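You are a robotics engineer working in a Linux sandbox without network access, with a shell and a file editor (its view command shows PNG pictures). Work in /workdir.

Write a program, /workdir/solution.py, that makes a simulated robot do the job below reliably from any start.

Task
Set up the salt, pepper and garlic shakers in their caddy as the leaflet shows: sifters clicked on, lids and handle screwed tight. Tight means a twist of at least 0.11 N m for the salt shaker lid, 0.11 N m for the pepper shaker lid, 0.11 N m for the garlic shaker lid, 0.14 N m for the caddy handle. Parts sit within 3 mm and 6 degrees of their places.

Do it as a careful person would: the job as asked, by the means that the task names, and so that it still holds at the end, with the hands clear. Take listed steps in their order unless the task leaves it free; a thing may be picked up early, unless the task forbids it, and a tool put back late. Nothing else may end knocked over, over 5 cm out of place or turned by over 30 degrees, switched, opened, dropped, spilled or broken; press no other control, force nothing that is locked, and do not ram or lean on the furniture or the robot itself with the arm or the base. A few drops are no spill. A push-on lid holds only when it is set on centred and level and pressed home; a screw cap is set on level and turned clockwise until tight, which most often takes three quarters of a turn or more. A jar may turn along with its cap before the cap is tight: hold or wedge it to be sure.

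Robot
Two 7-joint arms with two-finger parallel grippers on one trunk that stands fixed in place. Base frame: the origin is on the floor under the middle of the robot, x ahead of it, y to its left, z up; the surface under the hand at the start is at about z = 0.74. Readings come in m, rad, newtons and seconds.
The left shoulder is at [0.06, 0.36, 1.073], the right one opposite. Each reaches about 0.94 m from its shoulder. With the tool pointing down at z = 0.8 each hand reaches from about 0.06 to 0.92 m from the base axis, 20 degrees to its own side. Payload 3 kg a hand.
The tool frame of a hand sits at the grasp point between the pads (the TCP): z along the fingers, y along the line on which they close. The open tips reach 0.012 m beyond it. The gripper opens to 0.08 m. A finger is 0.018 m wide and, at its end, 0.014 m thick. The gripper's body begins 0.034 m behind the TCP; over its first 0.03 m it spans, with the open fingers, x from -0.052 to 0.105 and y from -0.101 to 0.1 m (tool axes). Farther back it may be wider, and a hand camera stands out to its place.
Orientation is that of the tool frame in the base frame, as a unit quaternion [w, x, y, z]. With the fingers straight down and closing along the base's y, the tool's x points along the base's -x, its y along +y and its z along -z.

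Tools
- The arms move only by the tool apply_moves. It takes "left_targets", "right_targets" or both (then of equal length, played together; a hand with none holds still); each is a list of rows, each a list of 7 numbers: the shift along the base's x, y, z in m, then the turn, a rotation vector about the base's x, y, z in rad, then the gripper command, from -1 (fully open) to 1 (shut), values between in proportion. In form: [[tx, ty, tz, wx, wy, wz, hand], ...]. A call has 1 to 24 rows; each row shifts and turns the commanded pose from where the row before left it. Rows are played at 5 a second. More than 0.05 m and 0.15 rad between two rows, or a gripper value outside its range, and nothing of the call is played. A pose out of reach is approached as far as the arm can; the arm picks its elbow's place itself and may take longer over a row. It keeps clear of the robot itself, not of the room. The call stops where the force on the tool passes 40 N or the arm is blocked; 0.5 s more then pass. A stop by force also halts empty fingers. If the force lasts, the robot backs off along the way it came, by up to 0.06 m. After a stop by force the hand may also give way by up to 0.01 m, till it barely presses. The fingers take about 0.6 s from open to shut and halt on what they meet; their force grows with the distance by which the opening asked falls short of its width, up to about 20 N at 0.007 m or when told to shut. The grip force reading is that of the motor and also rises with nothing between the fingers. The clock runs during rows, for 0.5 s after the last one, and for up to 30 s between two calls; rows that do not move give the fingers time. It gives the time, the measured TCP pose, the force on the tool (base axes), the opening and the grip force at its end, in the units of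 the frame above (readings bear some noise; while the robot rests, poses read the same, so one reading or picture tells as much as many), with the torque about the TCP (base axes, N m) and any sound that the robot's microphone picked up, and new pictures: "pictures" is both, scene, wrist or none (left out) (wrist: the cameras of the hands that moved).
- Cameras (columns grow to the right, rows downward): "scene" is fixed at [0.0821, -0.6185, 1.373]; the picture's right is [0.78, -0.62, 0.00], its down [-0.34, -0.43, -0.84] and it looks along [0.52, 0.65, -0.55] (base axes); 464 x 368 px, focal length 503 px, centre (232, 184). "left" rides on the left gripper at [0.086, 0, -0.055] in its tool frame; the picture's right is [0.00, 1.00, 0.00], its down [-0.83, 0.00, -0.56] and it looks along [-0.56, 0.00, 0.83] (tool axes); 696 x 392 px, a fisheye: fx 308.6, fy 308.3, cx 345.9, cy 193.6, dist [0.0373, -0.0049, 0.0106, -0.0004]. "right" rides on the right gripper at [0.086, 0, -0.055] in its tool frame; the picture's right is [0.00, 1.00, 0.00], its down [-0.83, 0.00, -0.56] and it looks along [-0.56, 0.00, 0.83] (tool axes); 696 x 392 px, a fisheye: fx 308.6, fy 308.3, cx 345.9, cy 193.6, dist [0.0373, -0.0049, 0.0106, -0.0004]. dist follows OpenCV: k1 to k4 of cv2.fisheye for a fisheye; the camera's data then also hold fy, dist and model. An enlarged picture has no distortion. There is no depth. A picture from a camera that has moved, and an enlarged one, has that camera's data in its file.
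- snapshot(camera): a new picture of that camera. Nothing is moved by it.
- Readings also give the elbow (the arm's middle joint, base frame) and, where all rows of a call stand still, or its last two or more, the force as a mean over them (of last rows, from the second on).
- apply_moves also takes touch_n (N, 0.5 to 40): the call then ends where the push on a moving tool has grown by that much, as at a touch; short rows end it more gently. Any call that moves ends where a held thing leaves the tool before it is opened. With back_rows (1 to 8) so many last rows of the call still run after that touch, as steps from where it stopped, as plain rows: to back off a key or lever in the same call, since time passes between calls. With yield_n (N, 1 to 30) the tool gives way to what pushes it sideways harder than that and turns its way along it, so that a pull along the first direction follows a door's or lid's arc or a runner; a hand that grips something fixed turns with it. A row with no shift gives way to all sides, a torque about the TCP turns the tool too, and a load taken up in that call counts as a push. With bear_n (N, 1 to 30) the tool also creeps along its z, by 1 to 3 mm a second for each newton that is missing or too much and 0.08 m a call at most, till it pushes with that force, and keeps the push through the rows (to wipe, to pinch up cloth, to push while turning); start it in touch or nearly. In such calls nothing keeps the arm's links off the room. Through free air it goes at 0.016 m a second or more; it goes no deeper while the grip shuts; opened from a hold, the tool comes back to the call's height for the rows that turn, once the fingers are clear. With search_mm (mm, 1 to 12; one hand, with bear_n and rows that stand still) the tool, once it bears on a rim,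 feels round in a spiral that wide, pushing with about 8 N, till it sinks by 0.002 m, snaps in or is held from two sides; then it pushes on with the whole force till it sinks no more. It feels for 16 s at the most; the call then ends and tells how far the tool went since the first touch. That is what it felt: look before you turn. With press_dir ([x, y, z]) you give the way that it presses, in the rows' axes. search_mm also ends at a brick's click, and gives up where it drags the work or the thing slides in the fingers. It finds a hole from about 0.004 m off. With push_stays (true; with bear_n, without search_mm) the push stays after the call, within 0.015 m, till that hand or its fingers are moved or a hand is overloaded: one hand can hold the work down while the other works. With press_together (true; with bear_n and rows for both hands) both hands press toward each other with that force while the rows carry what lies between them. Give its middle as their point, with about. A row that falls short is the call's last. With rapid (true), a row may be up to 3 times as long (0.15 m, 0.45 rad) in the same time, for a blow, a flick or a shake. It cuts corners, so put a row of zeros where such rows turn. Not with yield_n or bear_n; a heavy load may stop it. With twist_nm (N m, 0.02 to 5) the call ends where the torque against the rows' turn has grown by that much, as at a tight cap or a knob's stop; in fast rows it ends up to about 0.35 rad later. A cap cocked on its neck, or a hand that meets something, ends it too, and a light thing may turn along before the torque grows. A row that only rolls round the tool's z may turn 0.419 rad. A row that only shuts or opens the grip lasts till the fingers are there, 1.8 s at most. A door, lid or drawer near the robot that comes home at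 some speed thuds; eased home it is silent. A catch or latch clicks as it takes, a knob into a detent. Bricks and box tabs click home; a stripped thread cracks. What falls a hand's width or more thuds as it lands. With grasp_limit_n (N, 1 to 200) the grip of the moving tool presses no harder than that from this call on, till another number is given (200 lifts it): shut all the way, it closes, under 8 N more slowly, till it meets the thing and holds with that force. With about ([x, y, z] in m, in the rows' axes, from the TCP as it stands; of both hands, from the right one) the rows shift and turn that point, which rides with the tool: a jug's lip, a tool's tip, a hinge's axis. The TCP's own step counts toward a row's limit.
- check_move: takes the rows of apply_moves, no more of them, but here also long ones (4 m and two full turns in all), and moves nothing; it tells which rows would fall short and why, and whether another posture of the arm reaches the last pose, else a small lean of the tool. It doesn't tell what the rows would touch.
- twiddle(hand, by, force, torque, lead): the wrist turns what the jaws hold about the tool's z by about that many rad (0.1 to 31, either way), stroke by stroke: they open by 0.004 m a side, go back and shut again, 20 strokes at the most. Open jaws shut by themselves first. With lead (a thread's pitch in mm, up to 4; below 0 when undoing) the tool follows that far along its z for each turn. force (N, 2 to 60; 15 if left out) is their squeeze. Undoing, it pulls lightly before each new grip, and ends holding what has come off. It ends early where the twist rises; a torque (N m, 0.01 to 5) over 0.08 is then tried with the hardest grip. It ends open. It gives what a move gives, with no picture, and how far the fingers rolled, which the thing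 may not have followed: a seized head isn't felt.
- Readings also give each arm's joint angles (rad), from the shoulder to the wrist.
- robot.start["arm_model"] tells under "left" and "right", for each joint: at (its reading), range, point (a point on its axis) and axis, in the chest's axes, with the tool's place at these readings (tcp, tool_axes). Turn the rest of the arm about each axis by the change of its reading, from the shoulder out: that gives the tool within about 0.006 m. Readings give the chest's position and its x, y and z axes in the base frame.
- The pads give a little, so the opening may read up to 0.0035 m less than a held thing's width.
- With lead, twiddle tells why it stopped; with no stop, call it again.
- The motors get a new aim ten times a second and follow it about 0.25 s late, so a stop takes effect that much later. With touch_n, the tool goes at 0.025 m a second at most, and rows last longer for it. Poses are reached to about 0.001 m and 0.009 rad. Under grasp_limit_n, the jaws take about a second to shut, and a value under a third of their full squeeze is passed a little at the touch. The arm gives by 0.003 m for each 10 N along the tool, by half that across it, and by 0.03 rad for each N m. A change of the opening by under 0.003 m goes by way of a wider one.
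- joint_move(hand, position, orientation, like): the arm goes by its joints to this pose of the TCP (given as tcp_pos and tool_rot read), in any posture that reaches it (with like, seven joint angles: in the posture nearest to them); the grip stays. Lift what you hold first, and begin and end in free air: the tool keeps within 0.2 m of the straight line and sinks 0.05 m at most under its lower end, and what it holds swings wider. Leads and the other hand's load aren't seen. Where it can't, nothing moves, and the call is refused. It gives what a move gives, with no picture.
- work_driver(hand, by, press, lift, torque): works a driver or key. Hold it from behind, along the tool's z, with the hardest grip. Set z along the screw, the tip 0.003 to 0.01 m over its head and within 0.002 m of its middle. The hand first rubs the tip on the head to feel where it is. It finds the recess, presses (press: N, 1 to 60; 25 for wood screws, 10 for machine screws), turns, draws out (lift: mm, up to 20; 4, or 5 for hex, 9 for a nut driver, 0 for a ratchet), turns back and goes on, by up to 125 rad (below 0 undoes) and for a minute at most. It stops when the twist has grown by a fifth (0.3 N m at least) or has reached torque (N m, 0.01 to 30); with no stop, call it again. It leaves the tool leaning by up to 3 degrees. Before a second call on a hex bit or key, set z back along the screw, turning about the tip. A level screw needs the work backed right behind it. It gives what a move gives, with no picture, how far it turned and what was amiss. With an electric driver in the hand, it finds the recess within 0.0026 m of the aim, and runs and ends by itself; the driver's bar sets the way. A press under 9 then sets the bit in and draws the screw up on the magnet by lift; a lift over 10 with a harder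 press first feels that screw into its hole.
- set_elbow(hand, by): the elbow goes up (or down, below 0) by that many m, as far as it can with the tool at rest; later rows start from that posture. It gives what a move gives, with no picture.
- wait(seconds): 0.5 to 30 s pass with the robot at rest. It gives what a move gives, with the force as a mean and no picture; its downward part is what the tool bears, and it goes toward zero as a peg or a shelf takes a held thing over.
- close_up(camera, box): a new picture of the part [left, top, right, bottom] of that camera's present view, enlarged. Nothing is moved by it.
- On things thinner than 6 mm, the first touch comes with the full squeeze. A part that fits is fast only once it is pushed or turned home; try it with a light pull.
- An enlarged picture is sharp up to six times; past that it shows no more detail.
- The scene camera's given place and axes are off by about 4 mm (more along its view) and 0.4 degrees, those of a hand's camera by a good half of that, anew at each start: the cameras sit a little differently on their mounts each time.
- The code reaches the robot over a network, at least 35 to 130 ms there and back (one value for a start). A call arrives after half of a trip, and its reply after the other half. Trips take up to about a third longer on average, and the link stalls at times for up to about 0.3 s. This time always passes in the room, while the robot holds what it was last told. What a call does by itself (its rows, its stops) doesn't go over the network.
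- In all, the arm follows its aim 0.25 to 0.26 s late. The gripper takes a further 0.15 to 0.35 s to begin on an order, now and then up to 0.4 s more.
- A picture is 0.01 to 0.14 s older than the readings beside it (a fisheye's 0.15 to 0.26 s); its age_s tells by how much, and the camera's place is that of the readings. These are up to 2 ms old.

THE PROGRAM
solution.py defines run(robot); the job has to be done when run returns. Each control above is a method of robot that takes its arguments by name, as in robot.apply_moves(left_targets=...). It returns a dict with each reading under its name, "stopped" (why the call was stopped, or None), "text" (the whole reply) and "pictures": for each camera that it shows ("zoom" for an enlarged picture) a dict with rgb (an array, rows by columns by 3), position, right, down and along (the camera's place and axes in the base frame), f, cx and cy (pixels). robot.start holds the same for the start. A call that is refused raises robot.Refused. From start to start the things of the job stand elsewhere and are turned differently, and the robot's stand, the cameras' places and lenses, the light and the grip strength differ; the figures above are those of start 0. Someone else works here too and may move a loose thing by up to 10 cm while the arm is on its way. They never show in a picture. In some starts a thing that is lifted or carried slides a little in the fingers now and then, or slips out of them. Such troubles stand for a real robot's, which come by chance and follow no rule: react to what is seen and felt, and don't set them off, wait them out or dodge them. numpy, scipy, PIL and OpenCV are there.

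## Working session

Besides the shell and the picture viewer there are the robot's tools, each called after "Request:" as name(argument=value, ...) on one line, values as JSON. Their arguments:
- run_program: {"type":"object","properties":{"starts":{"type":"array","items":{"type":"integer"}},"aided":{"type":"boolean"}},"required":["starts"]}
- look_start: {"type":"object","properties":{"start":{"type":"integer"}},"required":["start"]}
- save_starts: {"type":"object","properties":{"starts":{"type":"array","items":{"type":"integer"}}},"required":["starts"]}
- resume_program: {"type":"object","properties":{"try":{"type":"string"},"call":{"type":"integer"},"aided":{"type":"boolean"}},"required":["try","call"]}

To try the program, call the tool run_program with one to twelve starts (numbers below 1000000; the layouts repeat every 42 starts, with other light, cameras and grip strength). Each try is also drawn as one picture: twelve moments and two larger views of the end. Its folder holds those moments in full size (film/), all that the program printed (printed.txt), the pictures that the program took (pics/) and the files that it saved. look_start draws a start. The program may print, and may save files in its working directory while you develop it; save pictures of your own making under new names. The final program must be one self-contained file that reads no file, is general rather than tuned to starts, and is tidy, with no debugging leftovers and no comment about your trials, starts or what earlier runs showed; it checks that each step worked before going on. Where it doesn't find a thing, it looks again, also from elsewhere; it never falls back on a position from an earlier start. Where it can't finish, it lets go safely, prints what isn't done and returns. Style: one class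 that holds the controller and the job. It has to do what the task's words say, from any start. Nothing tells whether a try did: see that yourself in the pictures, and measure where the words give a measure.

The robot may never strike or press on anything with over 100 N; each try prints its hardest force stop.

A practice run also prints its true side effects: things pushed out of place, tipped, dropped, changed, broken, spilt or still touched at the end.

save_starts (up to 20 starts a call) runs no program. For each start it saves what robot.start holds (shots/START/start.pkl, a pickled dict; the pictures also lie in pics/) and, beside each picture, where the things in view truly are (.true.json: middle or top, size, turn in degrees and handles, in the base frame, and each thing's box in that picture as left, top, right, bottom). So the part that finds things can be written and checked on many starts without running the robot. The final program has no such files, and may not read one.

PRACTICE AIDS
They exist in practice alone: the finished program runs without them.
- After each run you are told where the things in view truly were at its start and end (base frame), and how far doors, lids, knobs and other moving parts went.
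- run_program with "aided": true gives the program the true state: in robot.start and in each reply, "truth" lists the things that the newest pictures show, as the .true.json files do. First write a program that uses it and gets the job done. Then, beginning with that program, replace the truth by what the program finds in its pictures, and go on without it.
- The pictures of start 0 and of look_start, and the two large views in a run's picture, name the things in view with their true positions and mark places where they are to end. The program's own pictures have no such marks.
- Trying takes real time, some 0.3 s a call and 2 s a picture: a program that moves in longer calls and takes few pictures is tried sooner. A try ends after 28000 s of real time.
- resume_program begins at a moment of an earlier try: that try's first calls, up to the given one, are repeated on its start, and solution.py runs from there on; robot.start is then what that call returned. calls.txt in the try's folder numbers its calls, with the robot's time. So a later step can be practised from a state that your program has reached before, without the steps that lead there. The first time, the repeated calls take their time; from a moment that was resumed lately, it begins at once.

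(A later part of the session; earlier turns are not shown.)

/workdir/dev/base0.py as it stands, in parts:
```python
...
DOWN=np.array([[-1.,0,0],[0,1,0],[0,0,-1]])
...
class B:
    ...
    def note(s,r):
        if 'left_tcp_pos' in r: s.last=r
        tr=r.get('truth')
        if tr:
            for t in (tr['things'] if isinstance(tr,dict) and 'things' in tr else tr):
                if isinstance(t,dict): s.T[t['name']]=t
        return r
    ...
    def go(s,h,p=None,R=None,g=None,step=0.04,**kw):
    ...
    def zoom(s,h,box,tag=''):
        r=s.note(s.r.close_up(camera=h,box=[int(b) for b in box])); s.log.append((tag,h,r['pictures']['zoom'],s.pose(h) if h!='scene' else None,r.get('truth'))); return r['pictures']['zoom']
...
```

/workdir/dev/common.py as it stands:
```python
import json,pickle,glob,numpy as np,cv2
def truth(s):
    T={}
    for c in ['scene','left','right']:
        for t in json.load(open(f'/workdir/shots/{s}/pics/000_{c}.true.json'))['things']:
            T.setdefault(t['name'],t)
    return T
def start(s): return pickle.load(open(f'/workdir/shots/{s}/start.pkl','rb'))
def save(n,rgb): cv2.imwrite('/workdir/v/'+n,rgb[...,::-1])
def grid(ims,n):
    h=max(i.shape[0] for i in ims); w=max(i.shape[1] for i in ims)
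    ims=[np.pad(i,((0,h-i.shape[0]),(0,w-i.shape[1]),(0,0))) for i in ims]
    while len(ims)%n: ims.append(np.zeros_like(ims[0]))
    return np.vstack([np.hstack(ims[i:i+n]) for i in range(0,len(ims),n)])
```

View /workdir/v/a.png

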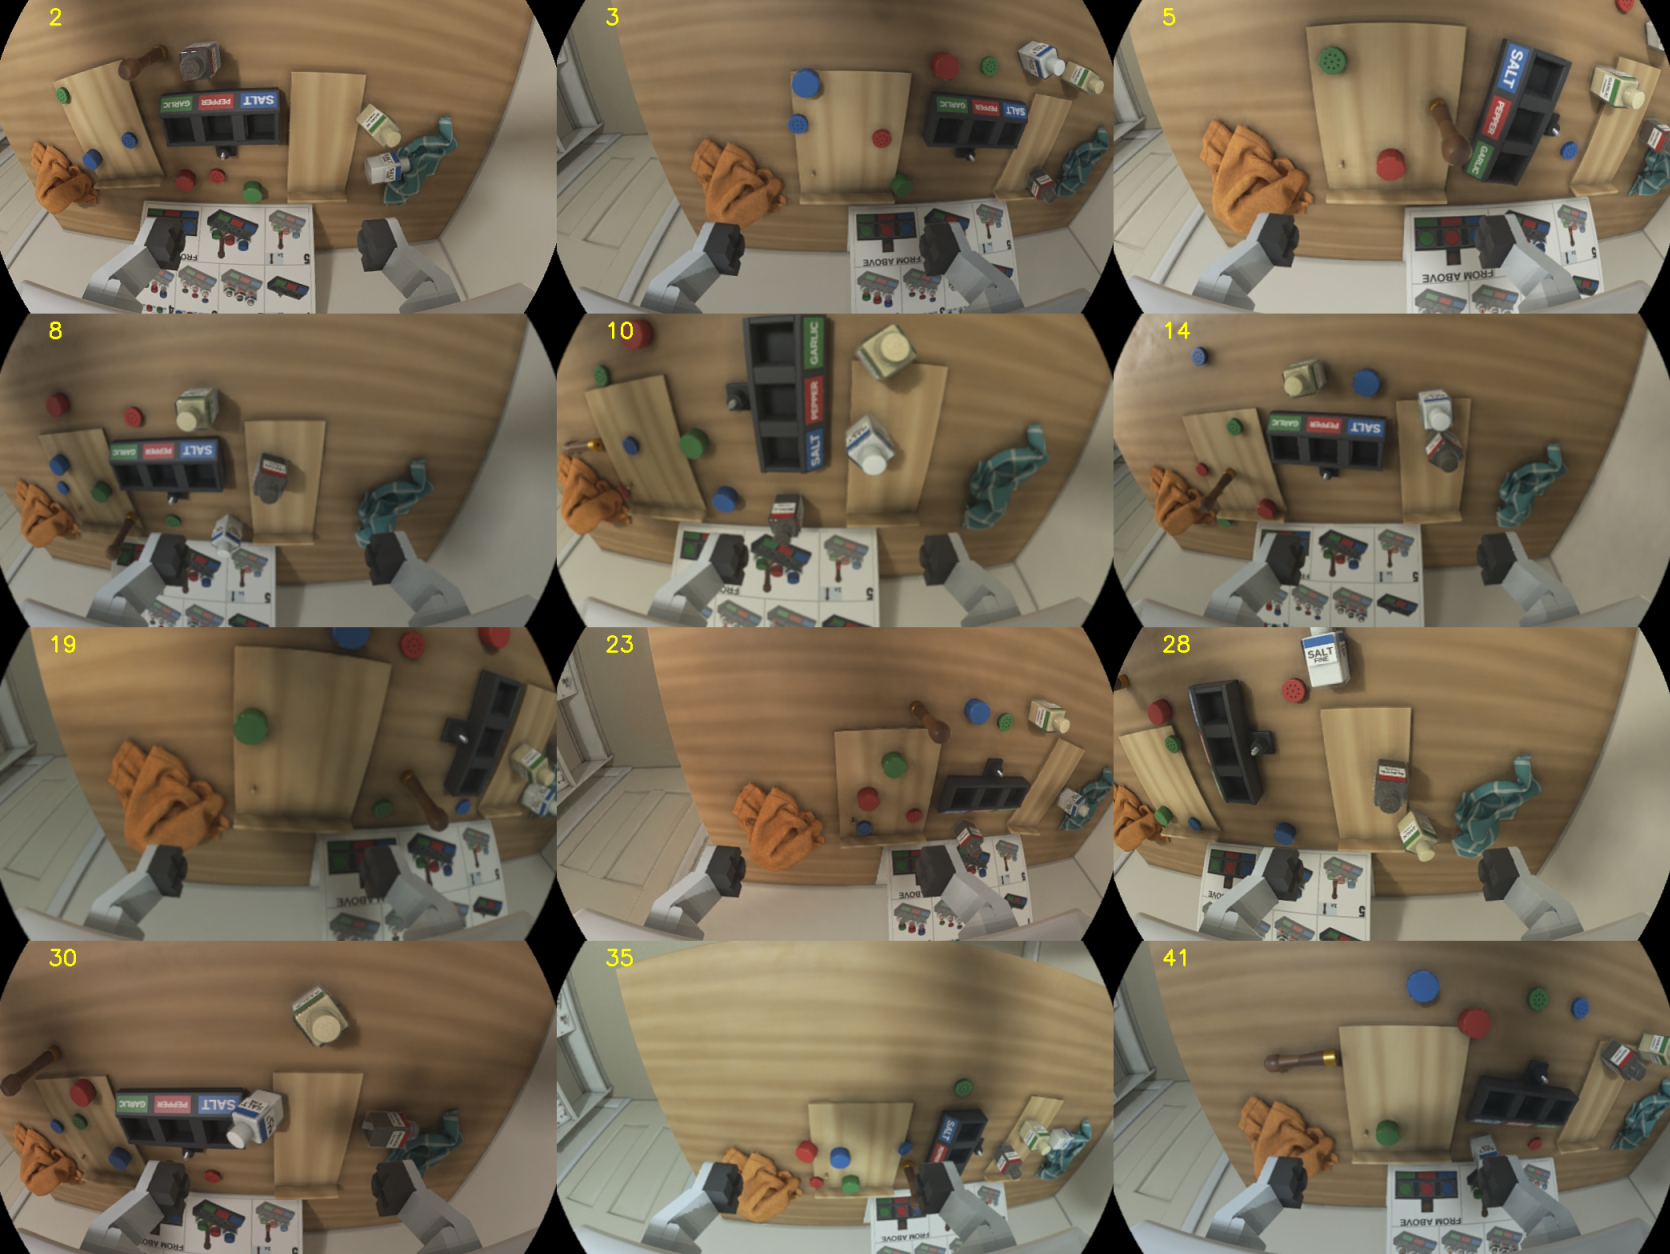

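```bash
cd /workdir/dev; cat > meas.py <<'E'
from common import *
from scipy.spatial.transform import Rotation as Rot
from scipy.optimize import least_squares
np.set_printoptions(precision=4,suppress=True,linewidth=200)
def camR(p):
    R=np.stack([p['right'],p['down'],p['along']],1); u,_,v=np.linalg.svd(R); return u@v
def proj(p,X,he=np.zeros(6)):
    R=camR(p); c=p['position']+R@he[:3]; R=R@Rot.from_rotvec(he[3:6]).as_matrix()
    Y=(X-c)@R; s=1+(he[6] if len(he)>6 else 0)
    return np.stack([p['f']*s*Y[...,0]/Y[...,2]+p['cx'],p['f']*s*Y[...,1]/Y[...,2]+p['cy']],-1)-0.5
def samp(im,uv):
    return cv2.remap(im,uv[...,0].astype('f4'),uv[...,1].astype('f4'),cv2.INTER_LINEAR,borderMode=cv2.BORDER_REPLICATE)
def find(im,uv,n,rng):
    s=np.arange(-rng,rng+.01,0.25); pr=samp(cv2.GaussianBlur(im.astype('f4'),(0,0),0.8),uv[:,None]+s[None,:,None]*n[:,None])
    g=np.linalg.norm(pr[:,4:]-pr[:,:-4],axis=2); k=g[:,1:-1].argmax(1)+1; i=np.arange(len(k))
    w=np.clip(g-0.5*g[i,k][:,None],0,None)*(abs(np.arange(g.shape[1])-k[:,None])<8)
    d=(w*s[2:-2]).sum(1)/(w.sum(1)+1e-9)
    return uv+d[:,None]*n,g[i,k]
def fit(views,model,x0,rngs=(12,6,3,2,2),he=None,thr=6,mask=None):
    # model(x,view)->P,T ; he fixed or last 6 of x
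    x=np.array(x0,float)
    H=lambda x:(x[-6:] if he is None else he)
    for rng in rngs:
        obs=[]
        for v in views:
            P,T=model(x,v); uv=proj(v,P,H(x)); t=proj(v,P+T*1e-4,H(x))-uv; t/=np.linalg.norm(t,axis=1)[:,None]; n=t[:,::-1]*[1,-1]
            e,g=find(v['rgb'],uv,n,rng); ok=(g>thr)&(uv.min(1)>8)&(uv.max(1)<688)
            if mask: ok&=mask(x,v)
            obs.append((e,n,ok))
        def res(x):
            return np.concatenate([((proj(v,model(x,v)[0],H(x))-e)*n).sum(1)[ok] for v,(e,n,ok) in zip(views,obs)]+[(x-x0)*10])
        r=least_squares(res,x,loss='cauchy',f_scale=max(0.3,rng/8),x_scale=1e-3); x=r.x
    print('n',len(r.fun),'mad px',np.median(abs(r.fun)))
    return x
def draw(v,P,he,col=(255,255,0),im=None):
    im=v['rgb'].copy() if im is None else im
    for u in proj(v,P,he):
        if 0<=u[0]<696 and 0<=u[1]<696: im[int(round(u[1]))%696,int(round(u[0]))%696]=col
    return im
def segs(S,n=12,m=0.08):
    S=np.array(S,float); t=np.linspace(m,1-m,n)[None,:,None]
    P=S[:,None,0]*(1-t)+S[:,None,1]*t; T=np.broadcast_to((S[:,1]-S[:,0])[:,None],P.shape)
    T=T/np.linalg.norm(T,axis=2,keepdims=True)
    return P.reshape(-1,3),T.reshape(-1,3)
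def Rz(a): return Rot.from_rotvec([0,0,a]).as_matrix()
def tri(vs,uvs,he=np.zeros(6)):
    r=least_squares(lambda X:np.concatenate([proj(v,X,he)-u for v,u in zip(vs,uvs)]),[0.6,0,0.75]); return r.x,np.abs(r.fun).max()
L=pickle.load(open('../runs/006_start0/log.pkl','rb'))
Z=[l[2] for l in L if 'dist' not in l[2]]
E
cat > m1.py <<'E'
from meas import *
C=np.array([0.63,-0.025,0.74]); R=Rz(-np.pi/2)
loc=lambda X:(X-C)@R
V=Z[:4]
for nm,uv in [('pepper lo L',[(200,160),(949-696,179),(200,1083-696),(1178-696,1085-696)]),('pepper hi R',[(352,207),(1131-696,257),(246,947-696),(1130-696,949-696)]),('stud',[(273,462),(1037-696,478),(465,1110-696),(910-696,1110-696)])]:
    X,e=tri([V[0],V[1]],np.array(uv[:2])); print(nm,loc(X),e)
def model(x,v):
    p,w,y0,z0,y1,z1,dx,dy,a=x[:9]
    S=[]
    for k in (-1,0,1):
        q=[[k*p-w,y0,z0],[k*p+w,y0,z0],[k*p+w,y1,z1],[k*p-w,y1,z1]]
        S+=[[q[i],q[(i+1)%4]] for i in range(4)]
    P,T=segs(S); Q=R@Rz(a)
    return (P+[dx,0,0])@Q.T+C,T@Q.T
x=fit(V,model,[0.07,0.029,-0.065,0.016,-0.046,0.034,0,0,0]+[0]*6,rngs=(14,8,4,2,2))
print(x[:9]*1000,x[9:12]*1000,np.degrees(x[12:]))
np.save('he0.npy',x[-6:])
save('a.png',grid([draw(v,model(x,v)[0],x[-6:]) for v in V[:2]],2))
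E
python3 m1.py
```

```text
pepper lo L [ 0.0277 -0.0673  0.0231] 0.6427817283730235
pepper hi R [-0.0317 -0.047   0.0386] 0.24277653894375817
stud [-0.0022  0.0469  0.0456] 1.3944529475184027
n 576 mad px 0.09277696161222114
[ 71.9195  29.9247 -66.4024  22.4957 -46.0826  38.3627  -0.5417   0.       0.9888] [-1.5627  1.0329 -0.7526] [-0.0077  0.0872 -0.2292]
```

```bash
cd /workdir/dev; cat > m2.py <<'E'
from meas import *
he=np.load('he0.npy')
C=np.array([0.63,-0.025+0.00054,0.74]); R=Rz(-np.pi/2+0.001)
loc=lambda X:(X-C)@R
V=Z[:4]
def T(nm,idx,uv):
    X,e=tri([V[i] for i in idx],np.array(uv,float),he); print(nm,(loc(X)*1000).round(1),round(e,2))
T('stud top',[0,1,2,3],[(273,462),(1037-696,478),(465,1110-696),(910-696,1110-696)])
def ortho(v,z,x0,x1,y0,y1,k=6):
    X,Y=np.meshgrid(np.arange(x0,x1,1/k),np.arange(y1,y0,-1/k))
    P=np.stack([X,Y,np.full_like(X,z)],-1)/1000@R.T+C
    im=samp(v['rgb'],proj(v,P,he)); im=np.clip(im.astype(float)*1.8,0,255).astype('u1')
    for g in range(int(np.ceil(x0/10))*10,x1,10): im[:8,int((g-x0)*k)]=(255,255,0); cv2.putText(im,str(g),(int((g-x0)*k)+2,18),0,0.35,(255,255,0))
    for g in range(int(np.ceil(y0/10+.01))*10,y1,10): im[int((y1-g)*k),:8]=(255,255,0); cv2.putText(im,str(g),(10,int((y1-g)*k)+4),0,0.35,(255,255,0))
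    return im
a=[ortho(v,41,-115,45,-80,75,4) for v in V[:3]]
save('a.png',grid(a,3))
E
python3 m2.py
```

```text
stud top [-0.3 49.6 43.9] 2.49
```

View /workdir/v/a.png

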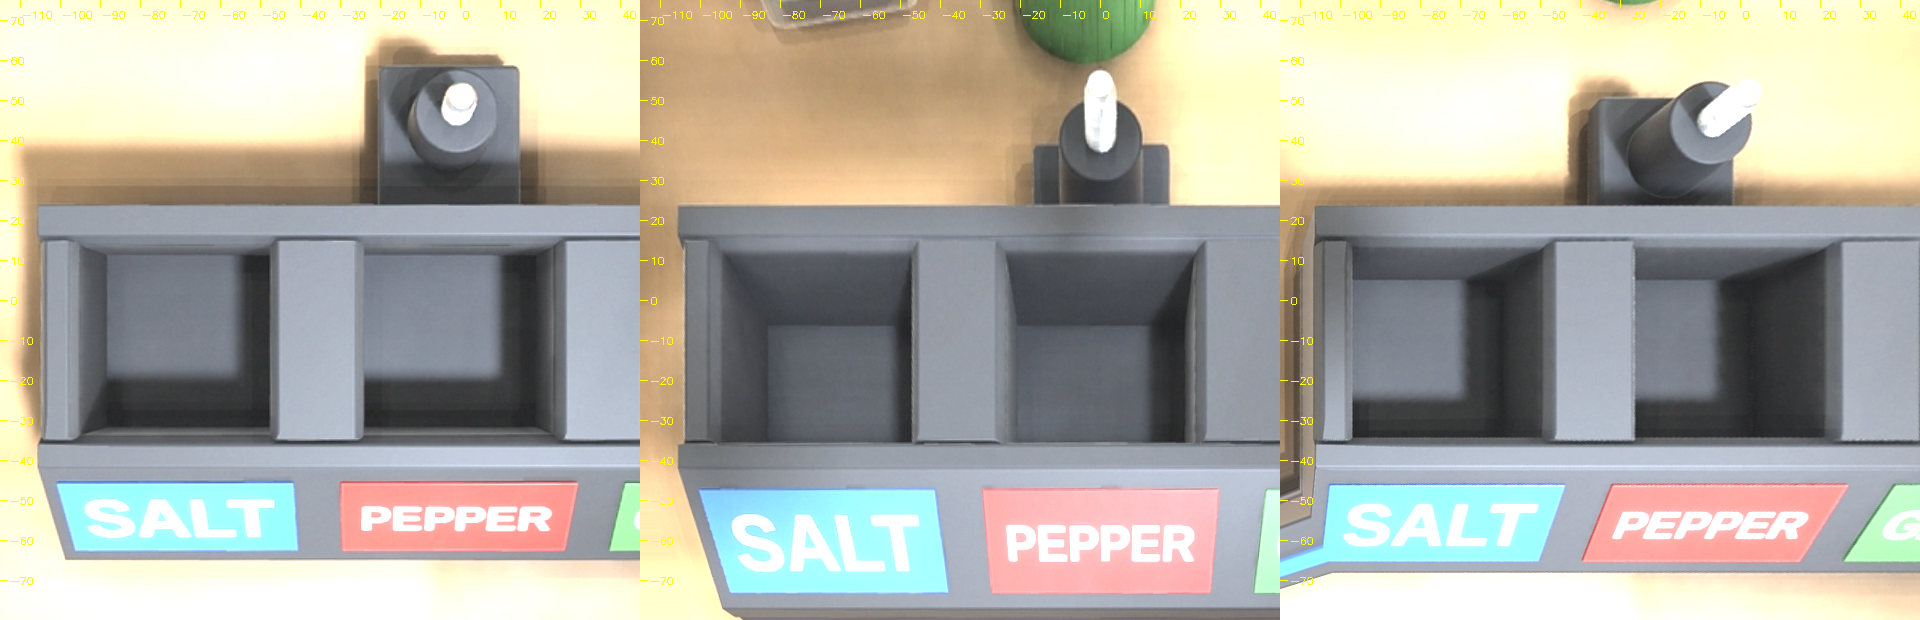

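```bash
cd /workdir/dev; cat > m3.py <<'E'
from meas import *
he=np.load('he0.npy')
C=np.array([0.63,-0.025+0.00054,0.74]); R=Rz(-np.pi/2+0.001)
V=Z[:4]
def circ(c,r,n=40,a0=0,a1=2*np.pi):
    a=np.linspace(a0,a1,n,endpoint=False); return np.array(c)+r*np.stack([np.cos(a),np.sin(a),0*a],1),np.stack([-np.sin(a),np.cos(a),0*a],1)
def run(nm,f,x0,rngs=(4,3,2,2),thr=2,views=V):
    def model(x,v):
        P,T=f(x); return P@R.T+C,T@R.T
    x=fit(views,model,np.array(x0)/1000,rngs=rngs,he=he,thr=thr); print(nm,(x*1000).round(2)); return x
run('rear',lambda x:segs([[[-.1,x[0],x[1]],[.1,x[0],x[1]]]],40),[24,41])
run('rear rim',lambda x:segs([[[-.1,x[0],x[1]],[.1,x[0],x[1]]]],40),[15.6,41])
run('front rim',lambda x:segs([[[-.1,x[0],x[1]],[.1,x[0],x[1]]]],40),[-35.5,41])
run('ridge',lambda x:segs([[[-.1,x[0],x[1]],[.1,x[0],x[1]]]],40),[-42,41])
run('front',lambda x:segs([[[-.1,x[0],x[1]],[.1,x[0],x[1]]]],40),[-69,20],rngs=(6,3,2))
run('div',lambda x:segs([[[s*k,-.033,x[2]],[s*k,.013,x[2]]] for s in (1,-1) for k in x[:2]],20),[25.5,46.5,41])
run('floor rear',lambda x:segs([[[k-.01,x[0],x[1]],[k+.01,x[0],x[1]]] for k in (-.072,0,.072)],20),[13.5,6],rngs=(8,4,2),thr=1,views=V[:2])
run('boss',lambda x:circ(x[:3],x[3],a0=-0.3,a1=3.4),[0,49.5,30,11],rngs=(8,4,2),thr=1.5)
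run('stud',lambda x:circ(x[:3],x[3],a0=0.3,a1=2.8),[0,49.5,43.5,3.5],rngs=(4,2))
print('jar')
def jar(nm,views,c,ax,up):
    ax=np.array(ax,float); up=np.array(up,float); R0=np.stack([up,np.cross(ax,up),ax],1)
    def pose(x): return Rot.from_rotvec(x[3:6]*10).as_matrix()@R0,np.array(c)+x[:3]
    def model(x,v):
        w,z0,z1,z2,h=x[6:11]; S=[]
        for k in range(4):
            q=np.array([[h,-w,z1],[h,w,z1],[h,w,z2],[h,-w,z2],[h,-w,z0],[h,w,z0]])@Rz(k*np.pi/2).T
            S+=[[q[i],q[(i+1)%4]] for i in range(4)]+[[q[4],q[5]]]
        P,T=segs(S); Q,p=pose(x); return P@Q.T+p,T@Q.T
    def mask(x,v):
        Q,p=pose(x); d=Q.T@(v['position']-p); d/=np.linalg.norm(d)
        return np.repeat([d@Rz(k*np.pi/2)[:,0]>0.4 for k in range(4)],60)
    x=fit(views,model,[0]*6+[0.0185,-0.012,0.011,0.022,0.0232],rngs=(14,8,4,2,2),he=he,mask=mask); print(nm,(x*1000).round(2))
    return [draw(v,model(x,v)[0][mask(x,v)],he) for v in views],pose(x)
a=np.radians(14); i1,p1=jar('pepper',Z[6:8],[0.678,0.327,0.763],[-np.sin(a),np.cos(a),0],[0,0,1])
a=np.radians(89); i2,p2=jar('garlic',Z[8:10],[0.453,0.151,0.763],[-np.sin(a),np.cos(a),0],[0,0,1])
a=np.radians(-171); i3,p3=jar('salt',Z[4:6],[0.767,0.056,0.786],[0,0,1],[np.cos(a),np.sin(a),0])
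def ortho(v,Q,p,x0,x1,y0,y1,k=7):
    X,Y=np.meshgrid(np.arange(x0,x1,1/k),np.arange(y1,y0,-1/k))
    P=np.stack([0*X,X,Y],-1)/1000@Q.T+p
    im=samp(v['rgb'],proj(v,P,he))
    for g in range(int(np.ceil(x0/10))*10,x1,10): im[:8,int((g-x0)*k)]=(255,255,0); cv2.putText(im,str(g),(int((g-x0)*k)+2,18),0,0.35,(255,255,0))
    for g in range(int(np.ceil(y0/10+.01))*10,y1,10): im[int((y1-g)*k),:8]=(255,255,0); cv2.putText(im,str(g),(10,int((y1-g)*k)+4),0,0.35,(255,255,0))
    return im
o=[ortho(Z[8],*p2,-35,35,-52,52),ortho(Z[6],*p1,-35,35,-52,52)]
he=np.zeros(6)
v=Z[15]; p=np.array([0.569,-0.336,0.749]); d=v['position']-p
o.append(ortho(v,Rz(np.arctan2(d[1],d[0])),p,-30,30,-15,140,4.7))
save('a.png',np.hstack([x[:728] for x in o]))
E
python3 m3.py
```

```text
n 162 mad px 0.16137258411993358
rear [23.75 41.07]
n 162 mad px 0.4296055998372508
rear rim [16.36 39.81]
n 162 mad px 0.3051183368460026
front rim [-36.37  42.45]
n 161 mad px 0.2790652078735737
ridge [-41.82  40.3 ]
n 162 mad px 0.15806323174735332
front [-69.7   20.19]
n 323 mad px 0.22366617067591985
div [26.44 45.41 40.81]
n 122 mad px 0.0658410724066811
floor rear [14.17 11.69]
n 164 mad px 0.5109215062023189
boss [-0.29 49.66 30.67 10.86]
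n 164 mad px 0.2721616763654787
stud [-0.06 49.97 44.98  3.09]
jar
n 191 mad px 0.0979371279709904
pepper [ -0.64  -1.31   1.26  -0.06  -0.13   0.23  18.91 -11.68  10.3   21.26  24.13]
n 129 mad px 0.13431652579467085
garlic [  1.    -0.13  -0.25   0.16  -1.1   -0.31  18.17 -12.26   9.94  22.33  22.94]
n 127 mad px 0.28387451276749276
salt [ -0.19  -0.63  -3.12  -6.31   3.6   -4.95  19.68 -11.67   9.46  20.07  23.32]
```

View /workdir/v/a.png

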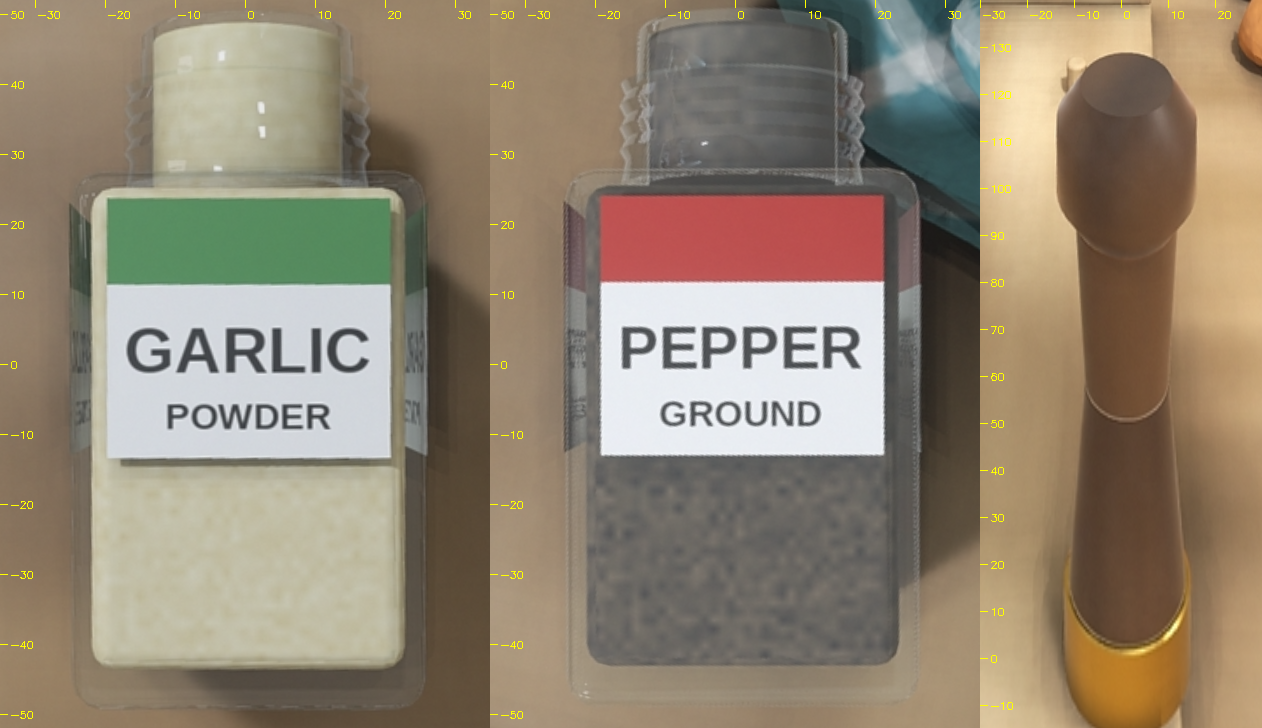

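```bash
cd /workdir; cat >> dev/base0.py <<'E'
np.set_printoptions(precision=4,suppress=True,linewidth=200)
def show(b,h,tag,r,names=()):
    extra=[l for l in r['text'].split('\n') if not (l.startswith(('left_','right_','chest','time_s')) or 'joints allow' in l)]
    print(f"[{r['time_s']:.1f}] {tag}: p",r[h+'_tcp_pos'],'F',r[h+'_force'],'M',r[h+'_ft_torque'],'open',r[h+'_opening'],r[h+'_grip_force'],'|',r['stopped'],extra,[(n,b.T[n]['centre'],b.T[n]['yaw'],b.T[n]['tilt']) for n in names if n in b.T])
def still(b,h,n,g=None,**kw):
    if g is not None: b.grip[h]=g
    return b.note(b.r.apply_moves(**{h+'_targets':[[0,0,0,0,0,0,b.grip[h]]]*n},**kw))
def G(w): return 1-2*w/0.08
E
cat dev/base0.py > solution.py; cat >> solution.py <<'E'
def run(robot):
    b=B(robot); t0=time.time(); print('wall',t0)
    T=b.T; h='left'
    cad=np.array(T['iron caddy']['centre']); cad[2]=0.74; Rc=Rz(np.radians(T['iron caddy']['yaw']+90))
    pocket=cad+Rc@[-0.010,0.072,0]; stud=cad+Rc@[0.0498,0,0]
    b.go('right',[0.45,-0.4,1.0])
    n='salt shaker'; c=np.array(T[n]['centre']); y=np.radians((T[n]['yaw']+45)%90-45)
    r=b.go(h,[c[0],c[1],0.88],Rz(y)@DOWN); show(b,h,'over',r,[n])
    for i in range(2): r=still(b,h,1); show(b,h,'zero',r); print(r[h+'_tool_rot'])
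    for d in (0.0005,0.0005,-0.001,0.002):
        r=b.note(robot.apply_moves(left_targets=[[d,0,0,0,0,0,-1]])); show(b,h,f'dx {d}',r)
    b.zoom(h,[200,130,500,390],'jar pre'); c=np.array(T[n]['centre'])
    r=b.go(h,[c[0],c[1],0.74+0.065],Rz(y)@DOWN,step=0.02); show(b,h,'down',r,[n])
    r=still(b,h,1,1); show(b,h,'shut',r,[n])
    r=b.go(h,[c[0],c[1],0.87]); show(b,h,'lift',r,[n])
    r=b.go(h,[pocket[0],pocket[1],0.87],Rc@Rz(-np.pi/2)@DOWN); b.zoom(h,[170,40,520,390],'jar held'); show(b,h,'over pocket',r,[n])
    r=b.go(h,[pocket[0],pocket[1],0.85]); show(b,h,'near',r,[n])
    r=b.go(h,[pocket[0],pocket[1],0.80],step=0.005,touch_n=6); show(b,h,'in',r,[n])
    r=still(b,h,2,G(0.06)); show(b,h,'open',r,[n])
    r=b.go(h,[pocket[0],pocket[1],0.9]); b.zoom(h,[200,130,500,390],'jar in'); show(b,h,'up',r,[n])
    b.go(h,[0.45,0.4,1.0],DOWN)
    h='right'; jar=n
    n='salt sifter'; c=np.array(T[n]['centre'])
    r=b.go(h,[c[0],c[1],0.82],DOWN,g=G(0.06)); b.zoom(h,[200,130,500,390],'sifter pre'); c=np.array(T[n]['centre'])
    r=b.go(h,[c[0],c[1],0.77]); r=b.go(h,[c[0],c[1],0.745],step=0.003,touch_n=3); show(b,h,'table touch',r,[n])
    r=b.go(h,b.pose(h)[0]+[0,0,0.002]); show(b,h,'back',r)
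    r=still(b,h,1,1); show(b,h,'shut',r,[n])
    r=b.go(h,[c[0],c[1],0.87]); r=b.go(h,[pocket[0],pocket[1],0.87]); r=b.go(h,[pocket[0],pocket[1],0.858]); b.zoom(h,[250,200,440,390],'sifter held'); show(b,h,'over',r,[n,jar])
    r=b.go(h,[pocket[0],pocket[1],0.83],step=0.002,touch_n=3); show(b,h,'touch',r,[n,jar])
    for k in range(5):
        r=b.note(robot.apply_moves(right_targets=[[0,0,-0.002,0,0,0,1]]+[[0,0,0,0,0,0,1]]*2)); show(b,h,'press',r,[n,jar])
        if r['stopped'] or r[h+'_force'][2]>25: break
    r=still(b,h,2,G(0.06)); show(b,h,'open',r,[n])
    r=b.go(h,[pocket[0],pocket[1],0.89]); b.zoom(h,[250,170,440,360],'sifter on'); show(b,h,'up',r,[n,jar])
    n='salt shaker lid'; c=np.array(T[n]['centre'])
    r=b.go(h,[c[0],c[1],0.89],g=G(0.07)); r=b.go(h,[c[0],c[1],0.83]); b.zoom(h,[200,130,500,390],'lid pre'); c=np.array(T[n]['centre'])
    r=b.go(h,[c[0],c[1],c[2]+0.004],step=0.02); r=still(b,h,1,1); show(b,h,'shut',r,[n])
    r=b.go(h,[c[0],c[1],0.89]); r=b.go(h,[pocket[0],pocket[1],0.89]); r=b.go(h,[pocket[0],pocket[1],0.868]); b.zoom(h,[250,200,440,390],'lid held'); show(b,h,'over',r,[n,jar])
    r=b.go(h,[pocket[0],pocket[1],0.825],step=0.003,touch_n=4); show(b,h,'touch',r,[n,jar])
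    for k in range(3):
        r=b.note(robot.twiddle(hand=h,by=15,force=15,torque=0.16,lead=3)); show(b,h,'twiddle',r,[n,jar]); print(r[h+'_tool_rot'])
        if r['stopped']: break
    b.grip[h]=G(0.06)
    r=b.go(h,b.pose(h)[0]+[0,0,0.06]); b.zoom(h,[250,170,440,360],'lid on'); show(b,h,'up',r,[n,jar])
    n='caddy handle'; c=np.array(T[n]['centre'])
    r=b.go(h,[pocket[0],pocket[1],0.93],DOWN); r=b.go(h,[c[0],c[1],0.93]); b.zoom(h,[200,70,500,370],'handle pre'); c=np.array(T[n]['centre'])
    r=b.go(h,[c[0],c[1],c[2]+0.048],step=0.02); r=still(b,h,1,1); show(b,h,'shut',r,[n])
    r=b.go(h,[c[0],c[1],0.92]); r=b.go(h,[stud[0],stud[1],0.92]); r=b.go(h,[stud[0],stud[1],0.902]); b.zoom(h,[200,90,500,390],'handle held'); show(b,h,'over',r,[n])
    r=b.go(h,[stud[0],stud[1],0.87],step=0.003,touch_n=4); show(b,h,'touch',r,[n])
    for k in range(3):
        r=b.note(robot.twiddle(hand=h,by=20,force=15,torque=0.2,lead=1.25)); show(b,h,'twiddle',r,[n,'iron caddy']); print(r[h+'_tool_rot'])
        if r['stopped']: break
    b.grip[h]=G(0.06)
    r=b.go(h,b.pose(h)[0]+[0,0,0.06]); b.zoom(h,[200,70,500,370],'handle on'); show(b,h,'up',r,[n,'iron caddy'])
    print('real',time.time()-t0,time.time())
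    b.save()
E
```

```text
(no output)
```

Request:
run_program(starts=[24,66], aided=true)

```text
start 24: the program ran to its end; ended at 223 s after 66 calls; force stops 0; side effects: none; picture: runs/007_start24/film.png
truly, at the start (base frame, m): iron caddy middle [0.63, 0.025, 0.762], turned -90.0 degrees; salt shaker middle [0.473, 0.08, 0.786], turned 48.0 degrees; pepper shaker middle [0.774, 0.097, 0.786], turned -156.0 degrees; garlic shaker middle [0.725, 0.337, 0.786], turned -59.0 degrees; salt sifter middle [0.505, -0.04, 0.745], turned 101.0 degrees; salt shaker lid middle [0.623, -0.282, 0.762], turned 1.0 degrees; pepper sifter middle [0.739, -0.008, 0.745], turned -99.0 degrees; pepper shaker lid middle [0.758, -0.094, 0.759], turned 134.0 degrees; garlic sifter middle [0.567, -0.127, 0.754], turned 8.0 degrees; garlic shaker lid middle [0.556, -0.275, 0.762], turned -15.0 degrees; caddy handle middle [0.759, -0.223, 0.81], turned 25.0 degrees; shaker lid board middle [0.672, -0.205, 0.759], turned -92.0 degrees; orange t-shirt middle [0.776, -0.433, 0.772], its own corners (two of the hem, then the upper outer ends) [[0.769, -0.354, 0.741], [0.778, -0.426, 0.741], [0.676, -0.481, 0.741], [0.851, -0.378, 0.741]], the middle of its top edge [0.752, -0.517, 0.745], 20% lying open; shaker jar board middle [0.67, 0.24, 0.759], turned -90.0 degrees
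truly, at the end (base frame, m): iron caddy middle [0.63, 0.025, 0.762], turned -90.0 degrees; salt shaker middle [0.621, 0.097, 0.797], turned 1.0 degrees; pepper shaker middle [0.774, 0.097, 0.786], turned -156.0 degrees; garlic shaker middle [0.725, 0.337, 0.786], turned -59.0 degrees; salt sifter middle [0.621, 0.097, 0.84], turned 101.0 degrees; salt shaker lid middle [0.621, 0.097, 0.836], turned -176.0 degrees; pepper sifter middle [0.739, -0.008, 0.745], turned -99.0 degrees; pepper shaker lid middle [0.758, -0.094, 0.759], turned 134.0 degrees; garlic sifter middle [0.567, -0.127, 0.754], turned 8.0 degrees; garlic shaker lid middle [0.556, -0.275, 0.762], turned -15.0 degrees; caddy handle middle [0.681, 0.025, 0.832], turned 27.0 degrees; seasoning leaflet middle [0.926, 0.042, 0.873], turned -89.0 degrees; shaker jar board middle [0.67, 0.24, 0.759], turned -90.0 degrees; shaker lid board middle [0.672, -0.205, 0.759], turned -92.0 degrees; teal towel middle [0.734, 0.453, 0.765], its own corners [[0.858, 0.428, 0.744], [0.761, 0.462, 0.741], [0.608, 0.502, 0.741], [0.758, 0.528, 0.741]], 19% lying open
7], 0.0, 0)]
[114.0] twiddle: p [0.621, 0.0972, 0.8412] F [-0.7, 0.2, -0.3] M [0.01, -0.02, 0.01] open 0.0643 0.0 | the twist at the wrist rose to the torque asked for ['fingers rolled: 9.198', 'strokes: 5', 'stopped: the twist at the wrist rose to the torque asked for'] [('salt shaker lid', [0.621, 0.097, 0.836], -176.0, 0), ('salt shaker', [0.621, 0.097, 0.797], 1.0, 0)]
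[0.0, -0.431, 0.903, 0.002]
[115.5] up: p [0.6206, 0.0981, 0.8999] F [-0.5, 0.1, 0.2] M [-0.02, 0.01, 0.02] open 0.0603 0.0 | None [] [('salt shaker lid', [0.621, 0.097, 0.836], -176.0, 0), ('salt shaker', [0.621, 0.097, 0.797], 1.0, 0)]
[122.6] shut: p [0.7599, -0.224, 0.8586] F [-0.2, 0.2, 0.5] M [-0.03, -0.03, 0.0] open 0.0291 43.9 | None [] [('caddy handle', [0.759, -0.224, 0.811], 25.0, 0)]
[126.5] over: p [0.6787, 0.0249, 0.903] F [0.2, 0.9, -1.5] M [0.02, 0.02, 0.02] open 0.0291 44.0 | None [] [('caddy handle', [0.678, 0.025, 0.855], 25.0, 0)]
stopped stopped in row 10 (right hand): the force on the tool changed by as much as was asked; the commanded pose now lies on the row's line, as far along as the tool got
[129.0] touch: p [0.6818, 0.0255, 0.8832] F [0.5, 0.2, -0.1] M [-0.01, -0.04, 0.01] open 0.0291 43.6 | stopped in row 10 (right hand): the force on the tool changed by as much as was asked; the commanded pose now lies on the row's line, as far along as the tool got ["stopped in row 10 (right hand): the force on the tool changed by as much as was asked; the commanded pose now lies on the row's line, as far along as the tool got"] [('caddy handle', [0.681, 0.025, 0.835], 25.0, 0)]
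[195.2] twiddle: p [0.681, 0.0251, 0.8808] F [0.8, -0.2, 0.4] M [-0.02, 0.01, 0.0] open 0.0454 0.1 | None ['fingers rolled: 17.104', 'strokes: 6'] [('caddy handle', [0.681, 0.025, 0.832], 125.0, 0), ('iron caddy', [0.63, 0.025, 0.762], -90.0, 0)]
[0.001, 0.653, 0.758, -0.006]
[221.9] twiddle: p [0.6805, 0.0247, 0.8803] F [-0.7, -0.5, -0.5] M [0.03, 0.04, -0.01] open 0.0454 0.2 | the twist at the wrist rose to the torque asked for ['fingers rolled: 1.536', 'strokes: 3', 'stopped: the twist at the wrist rose to the torque asked for'] [('caddy handle', [0.681, 0.025, 0.832], 27.0, 0), ('iron caddy', [0.63, 0.025, 0.762], -90.0, 0)]
[-0.003, -0.433, 0.901, 0.0]
[222.8] up: p [0.6784, 0.0264, 0.9388] F [-0.1, 0.9, -0.8] M [0.0, 0.0, 0.03] open 0.0604 0.0 | None [] [('caddy handle', [0.681, 0.025, 0.832], 27.0, 0), ('iron caddy', [0.63, 0.025, 0.762], -90.0, 0)]
real 257.08365201950073 1797950845.7474492

start 66: the program ran to its end; ended at 366 s after 68 calls; force stops 0; side effects: none; picture: runs/007_start66/film.png
truly, at the start (base frame, m): iron caddy middle [0.63, 0.025, 0.762], turned -90.0 degrees; salt shaker middle [0.473, 0.08, 0.786], turned 48.0 degrees; pepper shaker middle [0.774, 0.097, 0.786], turned -156.0 degrees; garlic shaker middle [0.725, 0.337, 0.786], turned -59.0 degrees; salt sifter middle [0.505, -0.04, 0.745], turned 101.0 degrees; salt shaker lid middle [0.623, -0.282, 0.762], turned 1.0 degrees; pepper sifter middle [0.739, -0.008, 0.745], turned -99.0 degrees; pepper shaker lid middle [0.758, -0.094, 0.759], turned 134.0 degrees; garlic sifter middle [0.567, -0.127, 0.754], turned 8.0 degrees; garlic shaker lid middle [0.556, -0.275, 0.762], turned -15.0 degrees; caddy handle middle [0.759, -0.223, 0.81], turned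 25.0 degrees; shaker jar board middle [0.67, 0.24, 0.759], turned -90.0 degrees; shaker lid board middle [0.672, -0.205, 0.759], turned -92.0 degrees; orange t-shirt middle [0.776, -0.433, 0.772], its own corners (two of the hem, then the upper outer ends) [[0.769, -0.354, 0.741], [0.778, -0.426, 0.741], [0.676, -0.481, 0.741], [0.851, -0.378, 0.741]], the middle of its top edge [0.752, -0.517, 0.745], 20% lying open; teal towel middle [0.734, 0.453, 0.765], its own corners [[0.858, 0.428, 0.744], [0.761, 0.462, 0.741], [0.608, 0.502, 0.741], [0.758, 0.528, 0.741]], 19% lying open; seasoning leaflet middle [0.926, 0.042, 0.873], turned -89.0 degrees
truly, at the end (base frame, m): iron caddy middle [0.63, 0.025, 0.762], turned -90.0 degrees; salt shaker middle [0.621, 0.097, 0.797], turned -1.0 degrees; pepper shaker middle [0.774, 0.097, 0.786], turned -156.0 degrees; garlic shaker middle [0.725, 0.337, 0.786], turned -59.0 degrees; salt sifter middle [0.621, 0.097, 0.84], turned 61.0 degrees; salt shaker lid middle [0.618, 0.102, 0.851], turned -10.0 degrees; pepper sifter middle [0.739, -0.008, 0.745], turned -99.0 degrees; pepper shaker lid middle [0.758, -0.094, 0.759], turned 134.0 degrees; garlic sifter middle [0.567, -0.127, 0.754], turned 8.0 degrees; garlic shaker lid middle [0.556, -0.275, 0.762], turned -15.0 degrees; caddy handle middle [0.681, 0.025, 0.832], turned 28.0 degrees; seasoning leaflet middle [0.926, 0.042, 0.873], turned -89.0 degrees; shaker jar board middle [0.67, 0.24, 0.759], turned -90.0 degrees; shaker lid board middle [0.672, -0.205, 0.759], turned -92.0 degrees; teal towel middle [0.734, 0.453, 0.765], its own corners [[0.858, 0.428, 0.744], [0.761, 0.462, 0.741], [0.608, 0.502, 0.741], [0.758, 0.528, 0.741]], 19% lying open
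salt shaker lid', [0.62, 0.092, 0.851], 127.0, 25), ('salt shaker', [0.621, 0.097, 0.797], -2.0, 0)]
[-0.008, -0.646, 0.763, 0.002]
[258.2] twiddle: p [0.6211, 0.0977, 0.8644] F [0.4, 0.4, -0.1] M [0.0, -0.03, -0.01] open 0.0641 0.0 | None ['fingers rolled: 14.992', 'strokes: 6'] [('salt shaker lid', [0.618, 0.102, 0.851], -11.0, 25), ('salt shaker', [0.621, 0.097, 0.797], -2.0, 0)]
[-0.005, 0.493, 0.87, -0.007]
[259.7] up: p [0.6214, 0.0965, 0.9226] F [0.4, 0.0, 0.0] M [0.0, 0.0, 0.0] open 0.06 0.1 | None [] [('salt shaker lid', [0.618, 0.102, 0.851], -11.0, 25), ('salt shaker', [0.621, 0.097, 0.797], -2.0, 0)]
[267.6] shut: p [0.7544, -0.2243, 0.8589] F [-1.0, 0.1, -0.4] M [-0.01, -0.04, -0.01] open 0.029 23.6 | None [] [('caddy handle', [0.759, -0.224, 0.811], 25.0, 0)]
[271.6] over: p [0.679, 0.0257, 0.901] F [0.4, 0.3, -0.9] M [-0.01, 0.02, 0.0] open 0.029 24.4 | None [] [('caddy handle', [0.684, 0.026, 0.853], 25.0, 0)]
stopped stopped in row 8 (right hand): the force on the tool changed by as much as was asked; the commanded pose now lies on the row's line, as far along as the tool got
[273.9] touch: p [0.6771, 0.0253, 0.8835] F [-4.3, -0.2, 0.6] M [0.01, -0.16, 0.0] open 0.029 23.9 | stopped in row 8 (right hand): the force on the tool changed by as much as was asked; the commanded pose now lies on the row's line, as far along as the tool got ["stopped in row 8 (right hand): the force on the tool changed by as much as was asked; the commanded pose now lies on the row's line, as far along as the tool got"] [('caddy handle', [0.681, 0.025, 0.835], 25.0, 0)]
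[338.5] twiddle: p [0.6813, 0.0253, 0.88] F [0.2, -1.0, -0.5] M [0.0, 0.01, -0.03] open 0.0456 0.0 | None ['fingers rolled: 17.104', 'strokes: 6'] [('caddy handle', [0.681, 0.025, 0.832], 126.0, 0), ('iron caddy', [0.63, 0.025, 0.762], -90.0, 0)]
[-0.002, 0.647, 0.763, 0.002]
[364.2] twiddle: p [0.6811, 0.0252, 0.8795] F [0.1, 0.1, -0.4] M [-0.03, -0.01, 0.04] open 0.0456 0.0 | the twist at the wrist rose to the torque asked for ['fingers rolled: 1.536', 'strokes: 3', 'stopped: the twist at the wrist rose to the torque asked for'] [('caddy handle', [0.681, 0.025, 0.832], 28.0, 0), ('iron caddy', [0.63, 0.025, 0.762], -90.0, 0)]
[0.001, -0.449, 0.893, 0.0]
[365.8] up: p [0.682, 0.0243, 0.9391] F [-0.4, 0.1, 0.6] M [0.01, 0.07, 0.05] open 0.0605 0.0 | None [] [('caddy handle', [0.681, 0.025, 0.832], 28.0, 0), ('iron caddy', [0.63, 0.025, 0.762], -90.0, 0)]
real 437.61845231056213 1797951026.3018703
```

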